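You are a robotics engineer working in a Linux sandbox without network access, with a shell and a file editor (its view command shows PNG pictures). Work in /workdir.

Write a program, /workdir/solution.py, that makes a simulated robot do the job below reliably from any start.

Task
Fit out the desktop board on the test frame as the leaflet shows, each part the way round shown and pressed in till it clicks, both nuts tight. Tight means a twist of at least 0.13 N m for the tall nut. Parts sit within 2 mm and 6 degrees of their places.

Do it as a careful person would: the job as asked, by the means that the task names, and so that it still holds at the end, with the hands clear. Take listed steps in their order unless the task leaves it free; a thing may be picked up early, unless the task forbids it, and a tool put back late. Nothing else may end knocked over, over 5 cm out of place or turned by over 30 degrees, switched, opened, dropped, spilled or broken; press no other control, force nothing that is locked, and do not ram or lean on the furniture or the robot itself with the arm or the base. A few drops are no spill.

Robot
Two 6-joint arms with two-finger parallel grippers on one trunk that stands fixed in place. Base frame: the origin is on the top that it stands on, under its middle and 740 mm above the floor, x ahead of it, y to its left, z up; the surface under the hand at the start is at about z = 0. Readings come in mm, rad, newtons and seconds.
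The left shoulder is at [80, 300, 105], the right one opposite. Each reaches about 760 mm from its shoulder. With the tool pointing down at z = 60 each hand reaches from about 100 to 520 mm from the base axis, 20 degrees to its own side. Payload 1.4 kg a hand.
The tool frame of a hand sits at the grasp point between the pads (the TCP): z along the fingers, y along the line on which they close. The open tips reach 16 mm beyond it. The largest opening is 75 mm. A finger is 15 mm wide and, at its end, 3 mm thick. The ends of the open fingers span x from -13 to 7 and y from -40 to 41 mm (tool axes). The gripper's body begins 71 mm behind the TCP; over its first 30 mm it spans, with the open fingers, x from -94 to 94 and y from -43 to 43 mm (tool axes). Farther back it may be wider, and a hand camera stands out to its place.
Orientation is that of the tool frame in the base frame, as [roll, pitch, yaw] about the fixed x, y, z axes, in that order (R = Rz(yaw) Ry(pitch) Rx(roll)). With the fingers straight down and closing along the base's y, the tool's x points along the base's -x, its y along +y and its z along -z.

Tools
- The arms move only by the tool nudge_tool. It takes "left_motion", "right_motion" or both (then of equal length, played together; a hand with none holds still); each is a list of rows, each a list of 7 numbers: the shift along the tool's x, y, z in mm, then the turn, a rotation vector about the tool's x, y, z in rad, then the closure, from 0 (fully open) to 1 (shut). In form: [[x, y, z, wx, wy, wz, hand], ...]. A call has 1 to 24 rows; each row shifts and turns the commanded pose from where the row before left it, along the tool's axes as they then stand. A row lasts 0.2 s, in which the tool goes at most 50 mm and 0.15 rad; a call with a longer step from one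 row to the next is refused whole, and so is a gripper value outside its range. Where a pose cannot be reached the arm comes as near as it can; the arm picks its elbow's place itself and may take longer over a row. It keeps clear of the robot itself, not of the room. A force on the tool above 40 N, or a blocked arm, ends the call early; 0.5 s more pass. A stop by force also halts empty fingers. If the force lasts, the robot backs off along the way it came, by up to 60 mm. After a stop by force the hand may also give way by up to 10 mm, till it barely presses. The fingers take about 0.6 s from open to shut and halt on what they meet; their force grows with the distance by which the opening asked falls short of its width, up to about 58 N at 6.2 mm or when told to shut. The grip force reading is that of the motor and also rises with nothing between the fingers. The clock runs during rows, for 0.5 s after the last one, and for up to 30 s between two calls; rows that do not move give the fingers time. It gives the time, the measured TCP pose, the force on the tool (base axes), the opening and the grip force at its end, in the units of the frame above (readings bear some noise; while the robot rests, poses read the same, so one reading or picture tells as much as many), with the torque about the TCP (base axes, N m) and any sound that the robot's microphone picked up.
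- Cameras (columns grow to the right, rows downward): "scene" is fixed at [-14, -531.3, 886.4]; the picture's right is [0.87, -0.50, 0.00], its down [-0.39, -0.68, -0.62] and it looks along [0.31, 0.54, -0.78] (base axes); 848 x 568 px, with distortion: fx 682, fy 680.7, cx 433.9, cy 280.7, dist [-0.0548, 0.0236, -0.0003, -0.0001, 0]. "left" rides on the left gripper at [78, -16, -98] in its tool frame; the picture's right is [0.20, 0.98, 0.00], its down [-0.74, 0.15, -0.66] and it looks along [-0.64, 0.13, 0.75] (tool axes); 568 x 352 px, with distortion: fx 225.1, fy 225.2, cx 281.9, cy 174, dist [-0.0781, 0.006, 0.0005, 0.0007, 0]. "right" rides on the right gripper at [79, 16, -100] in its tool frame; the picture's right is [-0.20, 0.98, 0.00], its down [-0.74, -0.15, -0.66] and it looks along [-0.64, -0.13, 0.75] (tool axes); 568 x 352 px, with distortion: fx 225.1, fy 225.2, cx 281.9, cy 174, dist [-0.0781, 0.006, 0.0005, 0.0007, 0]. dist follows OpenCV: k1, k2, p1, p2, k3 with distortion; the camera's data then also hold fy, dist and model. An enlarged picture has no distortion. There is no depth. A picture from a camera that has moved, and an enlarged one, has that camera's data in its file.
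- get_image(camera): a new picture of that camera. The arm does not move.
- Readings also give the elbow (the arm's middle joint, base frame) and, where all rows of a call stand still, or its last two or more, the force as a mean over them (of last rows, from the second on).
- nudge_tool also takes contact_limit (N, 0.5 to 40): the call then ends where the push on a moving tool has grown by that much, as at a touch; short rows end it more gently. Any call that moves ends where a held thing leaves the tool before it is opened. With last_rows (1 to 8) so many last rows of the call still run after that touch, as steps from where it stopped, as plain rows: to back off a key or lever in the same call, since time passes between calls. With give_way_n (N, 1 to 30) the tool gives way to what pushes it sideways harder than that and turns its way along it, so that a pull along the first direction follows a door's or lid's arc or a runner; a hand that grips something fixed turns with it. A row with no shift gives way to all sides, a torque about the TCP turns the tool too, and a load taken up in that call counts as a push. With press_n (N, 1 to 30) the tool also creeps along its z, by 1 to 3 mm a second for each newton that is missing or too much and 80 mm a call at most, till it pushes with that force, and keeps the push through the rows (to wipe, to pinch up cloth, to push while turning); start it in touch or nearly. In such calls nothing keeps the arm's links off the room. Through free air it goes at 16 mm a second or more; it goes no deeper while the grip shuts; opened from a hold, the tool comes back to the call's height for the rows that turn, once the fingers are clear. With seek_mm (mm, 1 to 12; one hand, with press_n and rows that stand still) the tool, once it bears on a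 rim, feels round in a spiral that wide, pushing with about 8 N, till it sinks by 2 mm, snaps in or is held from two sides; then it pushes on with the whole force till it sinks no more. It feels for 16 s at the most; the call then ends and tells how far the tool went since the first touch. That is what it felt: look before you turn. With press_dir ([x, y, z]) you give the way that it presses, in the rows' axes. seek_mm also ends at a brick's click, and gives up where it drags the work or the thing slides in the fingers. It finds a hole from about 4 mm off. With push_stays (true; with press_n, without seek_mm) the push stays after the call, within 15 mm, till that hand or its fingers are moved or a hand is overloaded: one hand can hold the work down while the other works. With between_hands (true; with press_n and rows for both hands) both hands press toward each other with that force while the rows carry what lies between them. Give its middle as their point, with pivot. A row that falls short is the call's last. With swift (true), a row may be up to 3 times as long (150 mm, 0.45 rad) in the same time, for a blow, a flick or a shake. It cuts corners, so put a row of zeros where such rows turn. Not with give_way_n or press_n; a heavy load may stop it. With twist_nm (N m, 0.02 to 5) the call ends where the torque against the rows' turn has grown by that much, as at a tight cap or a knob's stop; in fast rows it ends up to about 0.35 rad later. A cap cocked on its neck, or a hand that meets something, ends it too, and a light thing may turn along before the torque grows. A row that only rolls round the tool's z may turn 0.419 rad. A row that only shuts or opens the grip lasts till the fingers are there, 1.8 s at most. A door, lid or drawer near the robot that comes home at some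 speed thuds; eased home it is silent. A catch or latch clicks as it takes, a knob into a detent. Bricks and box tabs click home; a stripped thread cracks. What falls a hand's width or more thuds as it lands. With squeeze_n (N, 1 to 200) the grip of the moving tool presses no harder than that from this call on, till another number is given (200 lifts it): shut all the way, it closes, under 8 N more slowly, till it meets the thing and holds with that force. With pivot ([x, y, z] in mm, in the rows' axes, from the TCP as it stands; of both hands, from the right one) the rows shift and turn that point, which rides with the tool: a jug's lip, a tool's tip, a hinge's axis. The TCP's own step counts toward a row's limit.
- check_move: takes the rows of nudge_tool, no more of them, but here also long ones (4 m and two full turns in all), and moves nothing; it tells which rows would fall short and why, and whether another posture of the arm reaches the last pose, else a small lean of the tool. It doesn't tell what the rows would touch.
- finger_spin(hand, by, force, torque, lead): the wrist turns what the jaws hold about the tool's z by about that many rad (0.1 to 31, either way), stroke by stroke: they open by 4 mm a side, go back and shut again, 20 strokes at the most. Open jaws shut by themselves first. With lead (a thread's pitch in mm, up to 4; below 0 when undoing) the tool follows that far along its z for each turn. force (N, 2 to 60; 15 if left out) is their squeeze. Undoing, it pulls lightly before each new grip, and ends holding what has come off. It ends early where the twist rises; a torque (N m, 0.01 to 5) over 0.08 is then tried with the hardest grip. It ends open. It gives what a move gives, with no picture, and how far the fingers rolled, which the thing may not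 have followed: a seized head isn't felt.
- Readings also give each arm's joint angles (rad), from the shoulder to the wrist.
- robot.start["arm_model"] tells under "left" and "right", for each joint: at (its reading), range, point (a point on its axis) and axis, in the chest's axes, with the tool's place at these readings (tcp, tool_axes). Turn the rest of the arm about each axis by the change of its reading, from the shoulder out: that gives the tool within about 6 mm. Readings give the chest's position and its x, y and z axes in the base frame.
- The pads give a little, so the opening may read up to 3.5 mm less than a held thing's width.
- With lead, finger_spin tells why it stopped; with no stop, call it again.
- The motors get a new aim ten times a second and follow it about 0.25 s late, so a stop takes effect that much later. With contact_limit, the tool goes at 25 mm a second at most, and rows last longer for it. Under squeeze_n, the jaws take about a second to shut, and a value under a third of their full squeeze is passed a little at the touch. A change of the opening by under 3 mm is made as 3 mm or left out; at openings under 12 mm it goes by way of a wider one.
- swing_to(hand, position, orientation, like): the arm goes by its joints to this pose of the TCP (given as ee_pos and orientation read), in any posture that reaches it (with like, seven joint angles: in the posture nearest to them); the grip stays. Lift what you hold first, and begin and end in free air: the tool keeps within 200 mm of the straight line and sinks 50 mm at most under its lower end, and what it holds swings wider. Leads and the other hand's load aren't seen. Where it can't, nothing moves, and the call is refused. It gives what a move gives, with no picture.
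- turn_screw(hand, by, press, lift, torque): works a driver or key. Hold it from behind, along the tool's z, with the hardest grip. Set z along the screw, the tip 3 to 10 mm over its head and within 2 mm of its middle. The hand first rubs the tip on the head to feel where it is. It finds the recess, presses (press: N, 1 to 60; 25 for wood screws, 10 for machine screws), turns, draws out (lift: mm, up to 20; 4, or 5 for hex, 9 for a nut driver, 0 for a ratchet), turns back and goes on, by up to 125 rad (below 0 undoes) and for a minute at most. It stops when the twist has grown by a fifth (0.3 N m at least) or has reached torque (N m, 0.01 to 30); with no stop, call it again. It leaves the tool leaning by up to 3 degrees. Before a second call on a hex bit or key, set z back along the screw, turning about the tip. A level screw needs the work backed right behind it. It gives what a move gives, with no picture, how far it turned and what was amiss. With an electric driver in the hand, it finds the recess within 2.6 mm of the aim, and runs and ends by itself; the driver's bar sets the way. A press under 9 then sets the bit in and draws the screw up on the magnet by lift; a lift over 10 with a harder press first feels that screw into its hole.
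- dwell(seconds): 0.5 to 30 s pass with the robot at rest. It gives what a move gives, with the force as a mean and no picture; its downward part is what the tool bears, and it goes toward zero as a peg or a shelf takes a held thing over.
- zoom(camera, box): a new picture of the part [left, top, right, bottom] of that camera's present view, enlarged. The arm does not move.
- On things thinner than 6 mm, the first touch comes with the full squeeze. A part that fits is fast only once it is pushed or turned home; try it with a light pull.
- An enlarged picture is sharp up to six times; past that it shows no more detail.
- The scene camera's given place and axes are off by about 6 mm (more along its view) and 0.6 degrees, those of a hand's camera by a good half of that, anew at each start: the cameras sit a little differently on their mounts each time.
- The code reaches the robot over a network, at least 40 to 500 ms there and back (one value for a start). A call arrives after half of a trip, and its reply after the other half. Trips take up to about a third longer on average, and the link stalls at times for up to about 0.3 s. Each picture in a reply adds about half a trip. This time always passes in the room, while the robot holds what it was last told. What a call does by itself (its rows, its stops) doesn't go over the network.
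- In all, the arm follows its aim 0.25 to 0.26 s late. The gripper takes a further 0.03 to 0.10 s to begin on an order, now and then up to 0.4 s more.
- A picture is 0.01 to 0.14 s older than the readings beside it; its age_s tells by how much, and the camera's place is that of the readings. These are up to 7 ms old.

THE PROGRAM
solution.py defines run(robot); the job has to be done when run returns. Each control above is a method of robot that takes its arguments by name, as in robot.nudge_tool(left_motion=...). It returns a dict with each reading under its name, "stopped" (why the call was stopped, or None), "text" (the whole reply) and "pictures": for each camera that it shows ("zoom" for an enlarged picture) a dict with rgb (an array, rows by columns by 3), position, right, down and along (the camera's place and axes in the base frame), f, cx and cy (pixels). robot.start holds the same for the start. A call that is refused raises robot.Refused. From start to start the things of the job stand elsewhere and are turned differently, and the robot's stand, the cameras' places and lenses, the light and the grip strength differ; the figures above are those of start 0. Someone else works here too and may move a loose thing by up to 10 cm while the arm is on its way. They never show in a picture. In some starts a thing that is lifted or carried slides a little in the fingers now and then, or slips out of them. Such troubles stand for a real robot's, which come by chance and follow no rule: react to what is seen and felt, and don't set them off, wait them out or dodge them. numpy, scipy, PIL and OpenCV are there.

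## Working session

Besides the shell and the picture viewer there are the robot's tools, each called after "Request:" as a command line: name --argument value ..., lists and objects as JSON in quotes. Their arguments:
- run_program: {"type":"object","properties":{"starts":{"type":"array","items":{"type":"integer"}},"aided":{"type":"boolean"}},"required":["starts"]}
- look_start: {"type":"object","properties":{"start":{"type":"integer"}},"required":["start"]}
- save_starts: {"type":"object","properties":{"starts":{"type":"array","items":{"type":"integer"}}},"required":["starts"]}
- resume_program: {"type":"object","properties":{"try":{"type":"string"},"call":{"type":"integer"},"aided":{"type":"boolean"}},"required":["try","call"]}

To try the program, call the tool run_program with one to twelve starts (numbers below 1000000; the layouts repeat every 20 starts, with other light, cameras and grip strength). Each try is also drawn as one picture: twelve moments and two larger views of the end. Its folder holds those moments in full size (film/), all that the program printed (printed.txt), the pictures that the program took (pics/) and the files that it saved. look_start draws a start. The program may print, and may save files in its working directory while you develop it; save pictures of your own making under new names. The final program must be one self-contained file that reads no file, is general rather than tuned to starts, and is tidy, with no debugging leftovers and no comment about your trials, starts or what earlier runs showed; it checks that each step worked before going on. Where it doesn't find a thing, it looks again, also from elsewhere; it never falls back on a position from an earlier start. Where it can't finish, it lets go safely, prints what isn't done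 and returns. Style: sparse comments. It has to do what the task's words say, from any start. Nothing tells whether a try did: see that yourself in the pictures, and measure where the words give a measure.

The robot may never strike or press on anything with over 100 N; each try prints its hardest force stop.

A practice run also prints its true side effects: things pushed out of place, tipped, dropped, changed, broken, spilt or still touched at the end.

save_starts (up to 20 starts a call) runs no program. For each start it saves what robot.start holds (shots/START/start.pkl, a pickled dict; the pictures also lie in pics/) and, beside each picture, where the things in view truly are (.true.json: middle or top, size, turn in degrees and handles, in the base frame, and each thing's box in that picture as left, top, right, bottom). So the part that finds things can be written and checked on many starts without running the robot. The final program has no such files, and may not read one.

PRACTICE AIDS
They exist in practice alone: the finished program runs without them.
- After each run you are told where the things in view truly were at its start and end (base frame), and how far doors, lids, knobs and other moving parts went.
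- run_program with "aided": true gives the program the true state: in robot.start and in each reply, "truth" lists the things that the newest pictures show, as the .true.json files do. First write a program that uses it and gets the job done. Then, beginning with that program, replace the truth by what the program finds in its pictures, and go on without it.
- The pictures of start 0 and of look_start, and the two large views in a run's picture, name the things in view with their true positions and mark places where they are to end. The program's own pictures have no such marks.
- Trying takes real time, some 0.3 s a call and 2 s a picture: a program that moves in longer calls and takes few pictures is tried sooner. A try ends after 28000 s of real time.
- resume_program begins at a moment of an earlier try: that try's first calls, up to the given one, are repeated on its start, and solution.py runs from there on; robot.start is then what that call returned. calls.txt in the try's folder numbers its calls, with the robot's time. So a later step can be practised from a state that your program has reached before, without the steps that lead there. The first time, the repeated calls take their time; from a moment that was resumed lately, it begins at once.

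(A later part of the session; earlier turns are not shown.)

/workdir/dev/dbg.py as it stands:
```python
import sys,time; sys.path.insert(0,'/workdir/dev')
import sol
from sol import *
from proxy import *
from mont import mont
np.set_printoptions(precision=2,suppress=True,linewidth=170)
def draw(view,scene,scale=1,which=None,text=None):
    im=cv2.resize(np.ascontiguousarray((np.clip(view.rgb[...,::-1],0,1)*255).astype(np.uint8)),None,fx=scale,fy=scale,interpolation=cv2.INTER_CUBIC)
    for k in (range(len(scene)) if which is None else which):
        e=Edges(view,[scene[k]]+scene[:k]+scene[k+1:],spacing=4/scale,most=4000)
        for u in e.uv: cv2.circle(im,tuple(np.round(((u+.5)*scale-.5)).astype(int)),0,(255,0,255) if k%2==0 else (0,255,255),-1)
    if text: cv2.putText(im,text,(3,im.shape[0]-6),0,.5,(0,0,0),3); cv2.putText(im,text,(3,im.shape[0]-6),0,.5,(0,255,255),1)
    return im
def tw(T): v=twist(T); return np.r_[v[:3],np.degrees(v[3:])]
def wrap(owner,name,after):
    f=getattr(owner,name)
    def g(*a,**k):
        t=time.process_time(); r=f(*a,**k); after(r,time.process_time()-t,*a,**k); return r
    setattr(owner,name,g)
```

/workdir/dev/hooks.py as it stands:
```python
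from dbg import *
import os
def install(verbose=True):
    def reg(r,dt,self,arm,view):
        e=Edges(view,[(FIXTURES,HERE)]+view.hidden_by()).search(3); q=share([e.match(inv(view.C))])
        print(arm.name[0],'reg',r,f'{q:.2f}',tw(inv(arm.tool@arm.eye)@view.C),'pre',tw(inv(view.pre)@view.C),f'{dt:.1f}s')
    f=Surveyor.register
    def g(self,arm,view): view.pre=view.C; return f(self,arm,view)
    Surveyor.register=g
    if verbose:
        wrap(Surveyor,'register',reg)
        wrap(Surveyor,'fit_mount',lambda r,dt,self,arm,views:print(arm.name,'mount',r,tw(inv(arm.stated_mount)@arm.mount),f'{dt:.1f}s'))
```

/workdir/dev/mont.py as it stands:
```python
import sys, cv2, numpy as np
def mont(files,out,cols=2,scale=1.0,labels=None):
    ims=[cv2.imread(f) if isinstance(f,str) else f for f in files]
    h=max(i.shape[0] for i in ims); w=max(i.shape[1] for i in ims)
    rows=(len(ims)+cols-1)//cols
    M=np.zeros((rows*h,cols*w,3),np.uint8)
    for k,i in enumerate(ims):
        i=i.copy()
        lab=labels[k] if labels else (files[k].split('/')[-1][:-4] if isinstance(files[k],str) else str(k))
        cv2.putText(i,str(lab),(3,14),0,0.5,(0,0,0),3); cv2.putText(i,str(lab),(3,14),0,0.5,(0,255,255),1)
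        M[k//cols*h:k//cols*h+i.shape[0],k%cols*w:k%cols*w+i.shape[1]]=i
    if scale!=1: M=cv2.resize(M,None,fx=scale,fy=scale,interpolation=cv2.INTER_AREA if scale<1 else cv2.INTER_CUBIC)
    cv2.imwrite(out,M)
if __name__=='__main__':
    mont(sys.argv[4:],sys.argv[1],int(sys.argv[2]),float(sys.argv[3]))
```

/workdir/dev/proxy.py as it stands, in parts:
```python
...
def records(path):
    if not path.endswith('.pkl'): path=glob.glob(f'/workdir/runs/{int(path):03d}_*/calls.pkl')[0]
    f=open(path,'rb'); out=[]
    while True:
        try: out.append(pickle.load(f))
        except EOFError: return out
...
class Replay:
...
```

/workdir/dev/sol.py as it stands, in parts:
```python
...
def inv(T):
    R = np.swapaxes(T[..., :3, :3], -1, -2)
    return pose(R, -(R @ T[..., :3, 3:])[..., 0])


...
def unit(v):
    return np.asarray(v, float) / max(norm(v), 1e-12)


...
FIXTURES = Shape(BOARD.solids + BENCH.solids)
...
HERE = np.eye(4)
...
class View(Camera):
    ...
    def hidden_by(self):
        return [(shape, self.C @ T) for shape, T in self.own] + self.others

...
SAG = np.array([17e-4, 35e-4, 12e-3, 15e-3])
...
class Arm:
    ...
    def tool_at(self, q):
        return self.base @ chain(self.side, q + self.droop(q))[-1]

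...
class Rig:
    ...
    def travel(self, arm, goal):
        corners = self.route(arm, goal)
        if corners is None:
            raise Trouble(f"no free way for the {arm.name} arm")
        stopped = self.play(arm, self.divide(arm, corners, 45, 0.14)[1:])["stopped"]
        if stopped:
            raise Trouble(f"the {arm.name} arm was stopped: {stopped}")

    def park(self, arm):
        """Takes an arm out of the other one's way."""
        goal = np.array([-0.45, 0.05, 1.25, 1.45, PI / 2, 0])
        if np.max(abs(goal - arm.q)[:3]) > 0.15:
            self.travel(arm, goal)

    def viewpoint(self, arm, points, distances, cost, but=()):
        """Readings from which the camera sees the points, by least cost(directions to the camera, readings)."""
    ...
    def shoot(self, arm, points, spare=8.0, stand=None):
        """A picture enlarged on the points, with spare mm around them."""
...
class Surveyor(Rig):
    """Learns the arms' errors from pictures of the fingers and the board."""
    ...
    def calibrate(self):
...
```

Request:
run_program --starts '[0,1,2]'

```text
start 0: the program ran to its end; ended at 107 s after 57 calls; force stops 0; side effects: none; picture: runs/007_start0/film.png
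truly, at the start (base frame, mm): desktop processor middle [260.0, 175.0, 18.0], turned -90.0 degrees; finned cooler middle [437.0, 224.0, 25.0], turned -105.0 degrees; tall nut middle [234.0, 278.0, 15.0], turned 146.0 degrees; tall nut middle [206.0, 213.0, 14.0], turned 144.0 degrees; cooler fan middle [417.0, 329.0, 16.0], turned 103.0 degrees; red memory stick middle [370.0, 250.0, 24.0], turned -90.0 degrees; red memory stick middle [320.0, 250.0, 24.0], turned -90.0 degrees; graphics card middle [298.0, -214.0, 18.0], turned -90.0 degrees; red test card middle [413.0, -250.0, 36.0], turned -90.0 degrees; power module middle [439.0, -353.0, 14.0], turned -85.0 degrees; beeper middle [387.0, -282.0, 14.0], turned -78.0 degrees; yellow boot stick middle [285.0, -315.0, 32.0], turned -90.0 degrees; rumpled work t-shirt middle [592.0, -207.0, 44.0], its own corners (two of the hem, then the upper outer ends) [[498.0, -215.0, 3.0], [602.0, -189.0, 2.0], [511.0, -336.0, 12.0], [523.0, -148.0, 1.0]], the middle of its top edge [702.0, -239.0, 5.0], 12% lying open; desktop leaflet middle [625.0, 147.0, 133.0], turned -89.0 degrees; folded work t-shirt middle [394.0, -589.0, 29.0], turned -89.0 degrees; folded work t-shirt middle [411.0, -584.0, 9.0], turned -91.0 degrees
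truly, at the end (base frame, mm): desktop processor middle [260.0, 175.0, 18.0], turned -90.0 degrees; finned cooler middle [437.0, 224.0, 25.0], turned -105.0 degrees; tall nut middle [234.0, 278.0, 15.0], turned 146.0 degrees; tall nut middle [206.0, 213.0, 14.0], turned 144.0 degrees; cooler fan middle [417.0, 329.0, 16.0], turned 103.0 degrees; red memory stick middle [370.0, 250.0, 24.0], turned -90.0 degrees; red memory stick middle [320.0, 250.0, 24.0], turned -90.0 degrees; graphics card middle [298.0, -214.0, 18.0], turned -90.0 degrees; red test card middle [413.0, -250.0, 36.0], turned -90.0 degrees; power module middle [439.0, -353.0, 14.0], turned -85.0 degrees; beeper middle [387.0, -282.0, 14.0], turned -78.0 degrees; yellow boot stick middle [285.0, -315.0, 32.0], turned -90.0 degrees; folded work t-shirt middle [394.0, -589.0, 29.0], turned -89.0 degrees; folded work t-shirt middle [411.0, -584.0, 9.0], turned -91.0 degrees; rumpled work t-shirt middle [592.0, -207.0, 44.0], its own corners (two of the hem, then the upper outer ends) [[498.0, -215.0, 3.0], [602.0, -189.0, 2.0], [511.0, -336.0, 12.0], [523.0, -148.0, 1.0]], the middle of its top edge [702.0, -239.0, 5.0], 12% lying open; desktop leaflet middle [625.0, 147.0, 133.0], turned -89.0 degrees
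10 [346.    -1.87  26.1   -0.24   0.95   0.08] [-0.06 -0.07  0.29  1.2  -0.19  2.82]
10 [347.44   1.3   29.59   0.09   0.52   0.43] [ 0.18 -0.28 -0.83  1.34 -0.33 -0.07]
106.7 80.17944073677063 7.516886314

start 1: the program ran to its end; ended at 94 s after 57 calls; force stops 0; side effects: none; picture: runs/007_start1/film.png
truly, at the start (base frame, mm): desktop processor middle [260.0, 75.0, 18.0], turned -90.0 degrees; finned cooler middle [440.0, 100.0, 25.0], turned -90.0 degrees; tall nut middle [220.0, 311.0, 7.0], turned -54.0 degrees; tall nut middle [188.0, 219.0, 7.0], turned 172.0 degrees; cooler fan middle [444.0, 190.0, 16.0], turned -177.0 degrees; red memory stick middle [370.0, 150.0, 24.0], turned -90.0 degrees; red memory stick middle [320.0, 150.0, 24.0], turned -90.0 degrees; graphics card middle [209.0, -41.0, 16.0], turned -80.0 degrees; red test card middle [413.0, -350.0, 36.0], turned -90.0 degrees; power module middle [190.0, -359.0, 11.0], turned -180.0 degrees; beeper middle [317.0, -293.0, 14.0], turned 85.0 degrees; yellow boot stick middle [285.0, -415.0, 32.0], turned -90.0 degrees; rumpled work t-shirt middle [592.0, -307.0, 44.0], its own corners (two of the hem, then the upper outer ends) [[498.0, -315.0, 3.0], [602.0, -289.0, 2.0], [511.0, -436.0, 12.0], [523.0, -248.0, 1.0]], the middle of its top edge [702.0, -339.0, 5.0], 12% lying open; test frame middle [355.0, -100.0, 29.0], turned -90.0 degrees; green work board middle [345.0, -100.0, 11.0], turned -90.0 degrees; desktop leaflet middle [625.0, 140.0, 133.0], turned -87.0 degrees
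truly, at the end (base frame, mm): desktop processor middle [260.0, 75.0, 18.0], turned -90.0 degrees; finned cooler middle [440.0, 100.0, 25.0], turned -90.0 degrees; tall nut middle [220.0, 311.0, 7.0], turned -54.0 degrees; tall nut middle [188.0, 219.0, 7.0], turned 172.0 degrees; cooler fan middle [444.0, 190.0, 16.0], turned -177.0 degrees; red memory stick middle [370.0, 150.0, 24.0], turned -90.0 degrees; red memory stick middle [320.0, 150.0, 24.0], turned -90.0 degrees; graphics card middle [209.0, -41.0, 16.0], turned -80.0 degrees; red test card middle [413.0, -350.0, 36.0], turned -90.0 degrees; power module middle [190.0, -359.0, 11.0], turned -180.0 degrees; beeper middle [317.0, -293.0, 14.0], turned 85.0 degrees; yellow boot stick middle [285.0, -415.0, 32.0], turned -90.0 degrees; folded work t-shirt middle [394.0, -689.0, 29.0], turned -89.0 degrees; rumpled work t-shirt middle [592.0, -307.0, 44.0], its own corners (two of the hem, then the upper outer ends) [[498.0, -315.0, 3.0], [602.0, -289.0, 2.0], [511.0, -436.0, 12.0], [523.0, -248.0, 1.0]], the middle of its top edge [702.0, -339.0, 5.0], 12% lying open; folded work t-shirt middle [411.0, -684.0, 9.0], turned -91.0 degrees; test frame middle [355.0, -100.0, 29.0], turned -90.0 degrees
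10 [354.82 -99.22  28.03  -0.09   0.33  -0.58] [ 0.53 -0.46 -0.72 -0.67  0.99 -2.85]
10 [341.45 -98.84  28.41   0.17   0.69   0.12] [-0.16 -0.13  0.04  2.12 -0.72  1.81]
94.1 72.12452220916748 7.9316269

start 2: the program ran to its end; ended at 101 s after 55 calls; force stops 0; side effects: none; picture: runs/007_start2/film.png
truly, at the start (base frame, mm): desktop processor middle [260.0, 75.0, 18.0], turned -90.0 degrees; finned cooler middle [448.0, 117.0, 25.0], turned 152.0 degrees; tall nut middle [229.0, 280.0, 13.0], turned 157.0 degrees; tall nut middle [199.0, 205.0, 12.0], turned -168.0 degrees; cooler fan middle [440.0, 215.0, 16.0], turned -90.0 degrees; red memory stick middle [370.0, 150.0, 24.0], turned -90.0 degrees; red memory stick middle [320.0, 150.0, 24.0], turned -90.0 degrees; graphics card middle [252.0, -286.0, 16.0], turned -179.0 degrees; red test card middle [413.0, -350.0, 36.0], turned -90.0 degrees; power module middle [202.0, -447.0, 13.0], turned 180.0 degrees; beeper middle [452.0, -382.0, 14.0], turned 36.0 degrees; yellow boot stick middle [285.0, -415.0, 32.0], turned -90.0 degrees; rumpled work t-shirt middle [592.0, -307.0, 44.0], its own corners (two of the hem, then the upper outer ends) [[498.0, -315.0, 3.0], [602.0, -289.0, 2.0], [511.0, -436.0, 12.0], [523.0, -248.0, 1.0]], the middle of its top edge [702.0, -339.0, 5.0], 12% lying open; test frame middle [355.0, -100.0, 29.0], turned -90.0 degrees; green work board middle [345.0, -100.0, 11.0], turned -90.0 degrees; desktop leaflet middle [631.0, 71.0, 133.0], turned -91.0 degrees
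truly, at the end (base frame, mm): desktop processor middle [260.0, 75.0, 18.0], turned -90.0 degrees; finned cooler middle [448.0, 117.0, 25.0], turned 152.0 degrees; tall nut middle [229.0, 280.0, 13.0], turned 157.0 degrees; tall nut middle [199.0, 205.0, 12.0], turned -168.0 degrees; cooler fan middle [440.0, 215.0, 16.0], turned -90.0 degrees; red memory stick middle [370.0, 150.0, 24.0], turned -90.0 degrees; red memory stick middle [320.0, 150.0, 24.0], turned -90.0 degrees; graphics card middle [252.0, -286.0, 16.0], turned -179.0 degrees; red test card middle [413.0, -350.0, 36.0], turned -90.0 degrees; power module middle [202.0, -447.0, 13.0], turned 180.0 degrees; beeper middle [452.0, -382.0, 14.0], turned 36.0 degrees; yellow boot stick middle [285.0, -415.0, 32.0], turned -90.0 degrees; folded work t-shirt middle [394.0, -689.0, 29.0], turned -89.0 degrees; folded work t-shirt middle [411.0, -684.0, 9.0], turned -91.0 degrees; rumpled work t-shirt middle [592.0, -307.0, 44.0], its own corners (two of the hem, then the upper outer ends) [[498.0, -315.0, 3.0], [602.0, -289.0, 2.0], [511.0, -436.0, 12.0], [523.0, -248.0, 1.0]], the middle of its top edge [702.0, -339.0, 5.0], 12% lying open; test frame middle [355.0, -100.0, 29.0], turned -90.0 degrees
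10 [ 349.21 -102.58   24.78   -0.12    1.08   -0.4 ] [ 0.37  0.31 -0.18 -0.22  0.01 -0.27]
10 [ 347.54 -100.66   27.08    0.12    0.99   -0.12] [-0.58 -0.12 -0.3   1.1  -1.69 -3.25]
101.1 77.77497816085815 7.357132052
```

```bash
ls /workdir/runs
```

```text
002_start0
003_start0
004_start0
005_start0
006_start0
007_start0
007_start1
007_start2
```

```bash
cd /workdir
cat > dev/rp1.py <<'E'
import sys; sys.path.insert(0,'/workdir/dev')
from hooks import *
install()
r=Surveyor(Replay(f'/workdir/runs/{sys.argv[1]}/calls.pkl')); V=r.calibrate()
for a in r.arms:
    print(a.gain,np.degrees(SAG+a.errors[18:]))
    for q,C,W in a.sightings: print('   ',tw(inv(C)@a.tool_at(q)@a.eye),np.sqrt(np.diag(np.linalg.inv(W.T@W)))[:3])
mont([draw(v,[(FIXTURES,HERE)]+v.hidden_by(),1,[0]) for v in V[3:9]+V[12:]],'/tmp/a.png',3,.9)
E
rm -f /tmp/a.png; python3 dev/rp1.py 007_start1
```

```text
left mount True [ 4.15 -3.93  2.85 -0.1   0.29  0.19] 0.4s
l reg True 0.69 [ 0.47 -0.78 -0.07 -0.09 -0.07  0.06] pre [  0.89 -37.05 -40.1   -4.16  -2.73   2.62] 0.3s
l reg True 0.81 [ 0.03  0.03 -0.1  -0.01  0.01 -0.11] pre [-2.83 -0.47  0.77  0.07 -0.07 -0.65] 0.2s
l reg True 0.74 [ 0.1   0.51  0.21 -0.06  0.06  0.05] pre [ 0.88  1.75  1.47 -0.22  0.17  0.17] 0.1s
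l reg True 0.81 [-0.18  0.09  0.2   0.11  0.04 -0.01] pre [-2.04  0.08  0.97  0.31  0.58 -0.01] 0.2s
l reg True 0.77 [-0.18 -0.14  0.65 -0.08  0.    0.03] pre [-0.17 -0.15  1.08 -0.14 -0.    0.03] 0.1s
l reg True 0.72 [ 0.34  0.77  0.04 -0.12 -0.13 -0.08] pre [ 0.41  1.41  0.25 -0.2  -0.19 -0.09] 0.1s
l reg True 0.93 [-0.36 -1.23 -0.43 -0.25 -0.05  0.17] pre [-0.63 -1.27 -0.32 -0.3  -0.08  0.21] 0.1s
l reg True 0.91 [-1.19  0.75  1.15  0.29  0.33  0.26] pre [-0.96  0.75  1.45  0.37  0.46  0.3 ] 0.1s
l reg True 0.70 [ 0.08  0.42 -0.39 -0.01 -0.15 -0.03] pre [ 0.16  0.64 -0.52  0.01 -0.24 -0.04] 0.1s
l reg True 0.70 [ 0.41  0.64  0.34  0.05 -0.06 -0.01] pre [ 0.54  0.77  0.42  0.04 -0.07 -0.01] 0.1s
right mount True [-1.58 -0.77  4.34  0.19 -0.01  0.09] 0.4s
r reg True 0.84 [ 0.35  0.26  0.18  0.04 -0.06  0.01] pre [ 9.15 17.14 10.07  1.74 -1.21  0.64] 0.2s
r reg True 0.85 [ 0.01 -0.01  0.09  0.04 -0.01 -0.02] pre [-2.58 -5.21 -2.16  0.59  0.32 -0.01] 0.3s
r reg True 0.84 [-0.14 -0.55  0.19 -0.1  -0.13  0.05] pre [-0.48 -1.52  0.5  -0.4  -0.29  0.04] 0.1s
r reg True 0.82 [ 0.22  0.09  0.18  0.07 -0.04 -0.07] pre [ 3.23  0.24 -0.08  0.17 -0.62 -0.11] 0.2s
r reg True 0.86 [-0.02  0.03 -0.11 -0.1  -0.04  0.1 ] pre [ 0.    0.1  -0.17 -0.15 -0.05  0.14] 0.1s
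r reg True 0.84 [ 0.01  0.31 -0.39 -0.11 -0.01  0.01] pre [ 0.09  0.48 -1.84 -0.26  0.16  0.02] 0.1s
r reg True 0.86 [-0.38 -0.52 -1.21 -0.24  0.14 -0.07] pre [-0.65 -0.33 -1.94 -0.36  0.22 -0.11] 0.1s
r reg True 0.76 [ 0.43 -0.37  0.97 -0.08 -0.17 -0.04] pre [ 0.28 -0.36  1.33 -0.15 -0.19 -0.07] 0.1s
r reg True 0.76 [-0.31  0.36 -0.28  0.04  0.04  0.06] pre [-0.42  0.57 -0.48  0.08  0.04  0.06] 0.1s
r reg True 0.83 [ 0.52 -0.04 -0.79 -0.08 -0.11 -0.05] pre [ 0.55  0.04 -0.92 -0.08 -0.12 -0.05] 0.1s
[1.13 1.15 1.1 ] [0.06 0.17 0.42 0.71]
    [-1.66  3.18  1.13  0.26  0.36 -0.42] [1.56 1.62 0.7 ]
    [ 0.75  0.26 -0.16  0.02 -0.07  0.19] [0.5  0.53 0.46]
    [-0.35 -0.42 -0.02 -0.01 -0.09 -0.  ] [0.47 0.52 0.43]
    [ 0.1   0.33 -0.07 -0.22 -0.14 -0.01] [0.52 0.49 0.46]
    [ 0.13  0.32 -0.6   0.04 -0.03 -0.02] [0.73 0.74 0.46]
    [-0.36 -0.63 -0.01  0.15  0.13  0.09] [0.71 0.86 0.67]
    [ 0.57  1.44  0.5   0.34  0.1  -0.19] [1.13 1.63 1.26]
    [ 0.91 -0.51 -1.16 -0.28 -0.27 -0.24] [2.99 2.13 2.44]
    [ 0.03 -0.35  0.45  0.01  0.14  0.03] [0.79 0.77 0.61]
    [-0.41 -0.64 -0.34 -0.05  0.06  0.01] [0.75 0.97 0.56]
[1.04 0.96 0.88] [0.03 0.15 0.48 0.65]
    [ 1.03  0.79  0.58  0.02 -0.23  0.07] [1.36 1.17 0.95]
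    [ 0.21 -0.68 -0.36 -0.08 -0.1   0.04] [0.54 0.61 0.45]
    [ 0.19  1.14  0.01  0.11  0.06 -0.07] [0.5  0.56 0.44]
    [-0.41  0.12 -0.5  -0.14  0.13  0.18] [0.48 0.49 0.45]
    [ 0.21 -0.44  0.01 -0.   -0.01 -0.13] [0.74 0.73 0.51]
    [-0.4  -0.39 -0.15 -0.01  0.07 -0.03] [1.33 1.14 0.82]
    [ 0.09  0.51  0.97  0.19 -0.11  0.07] [1.25 1.53 1.42]
    [-0.52  0.55 -1.24  0.07  0.23  0.07] [1.74 1.6  2.34]
    [ 0.32 -0.3   0.24 -0.03 -0.04 -0.06] [0.88 0.89 0.51]
    [-0.52  0.03  0.8   0.08  0.11  0.05] [0.98 1.25 0.81]
```

View /tmp/a.png

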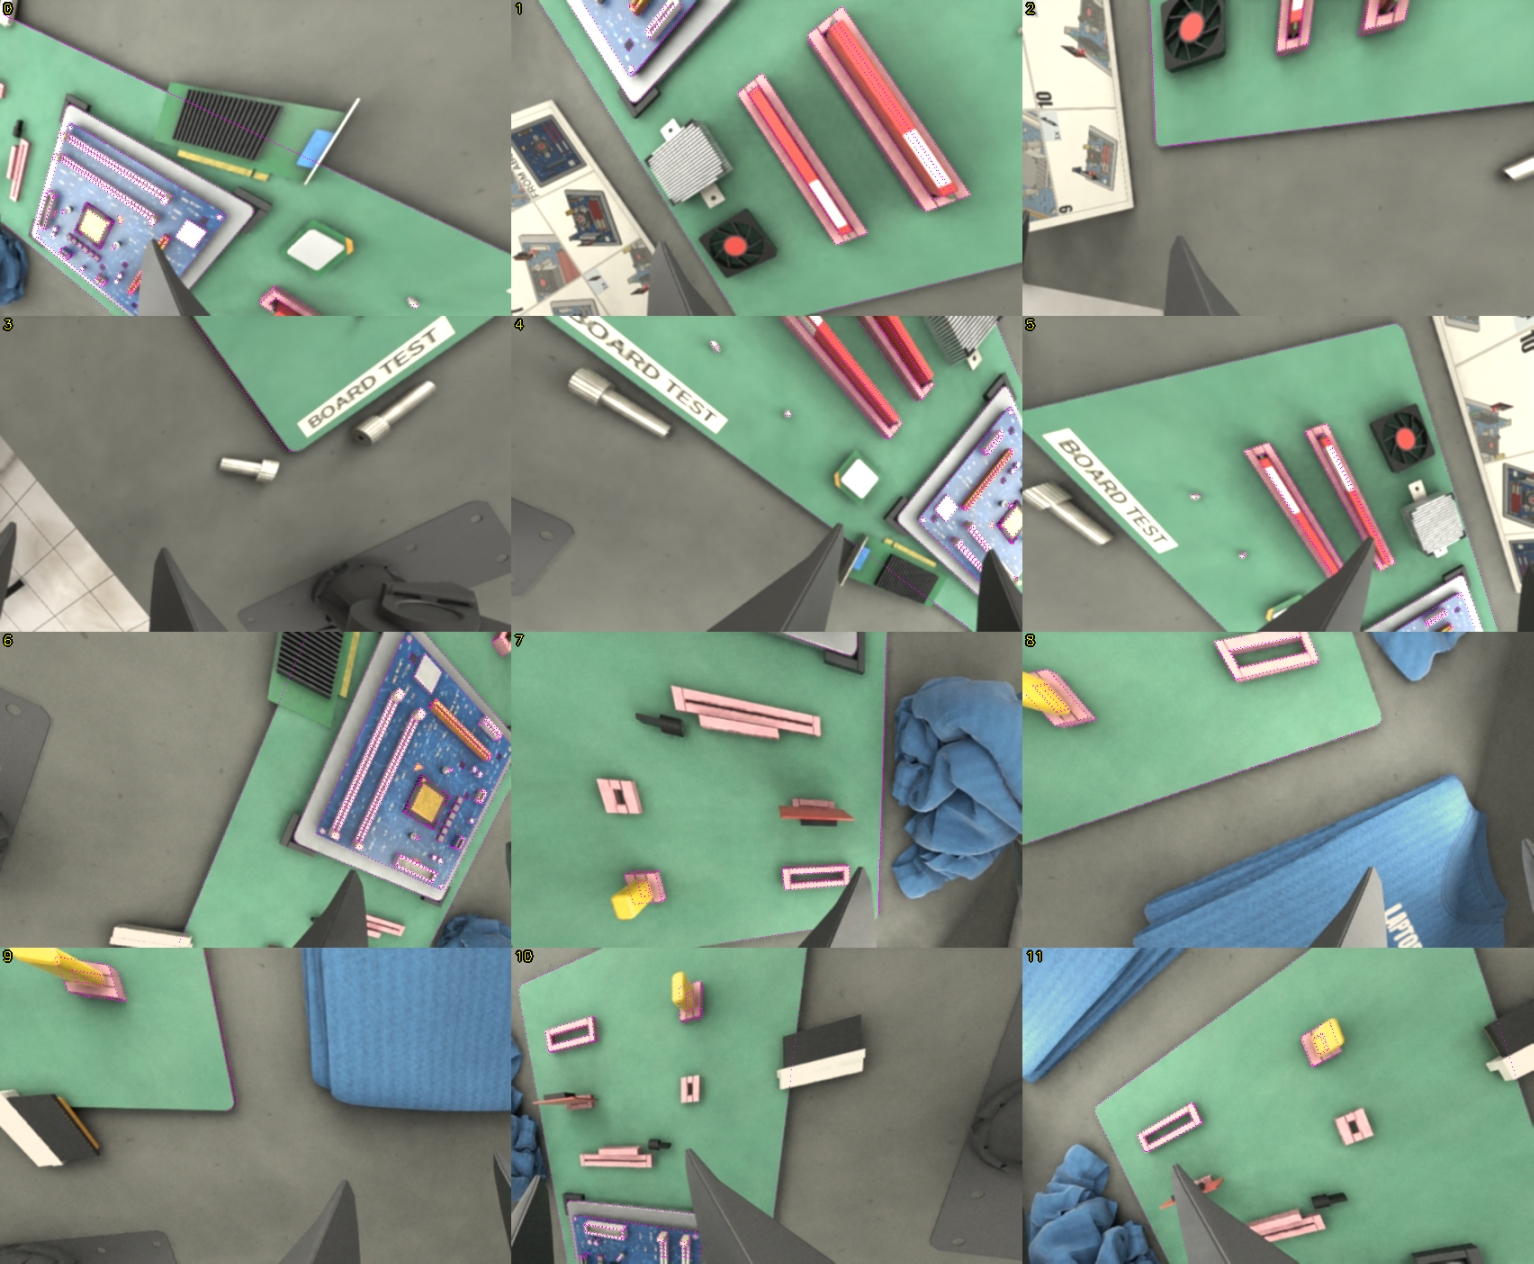

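```bash
cd /workdir; cat > solution.py <<'E'
import sys; sys.path.insert(0,'/workdir/dev')
from hooks import *
def run(robot):
    install(False); t=time.time(); robot=Log(robot); r=Surveyor(robot)
    r.calibrate(); TR={}
    for n,a,rep in records('calls.pkl'):
        for th in rep.get('truth') or []: TR[th['name'],tuple(th['centre'])]=th
    B=[np.array(c)+[95,-175,0] for (n,c) in TR if 'processor' in n][0]; B[2]=29.5
    out=[]
    for (n,c),th in TR.items():
        if any(k in n for k in('graphics','power','beeper')) or 'test card' in n and th['tilt']>20:
            p=np.array(c)-B; a=r.right if c[1]<0 else r.left; rad=max(th['size'])/2
            for az in (0.5,2.6,4.7):
                way=unit([np.cos(az),np.sin(az),1.1])
                try: r.travel(a,r.viewpoint(a,p[None]+[0,0,10],[190,230],lambda w,q:5*(1-w@way)))
                except Trouble as e: print(e); continue
                v=r.shoot(a,p[None],rad+6); out.append((n,th,p,robot.n,v.C,v.hidden_by()[0][1],a.opening))
            r.park(a) if a is r.left else None
    pickle.dump((B,TR,out),open('close.pkl','wb'))
    print(robot.t,time.time()-t,[len(a.sightings) for a in r.arms])
E
```

```text
(no output)
```

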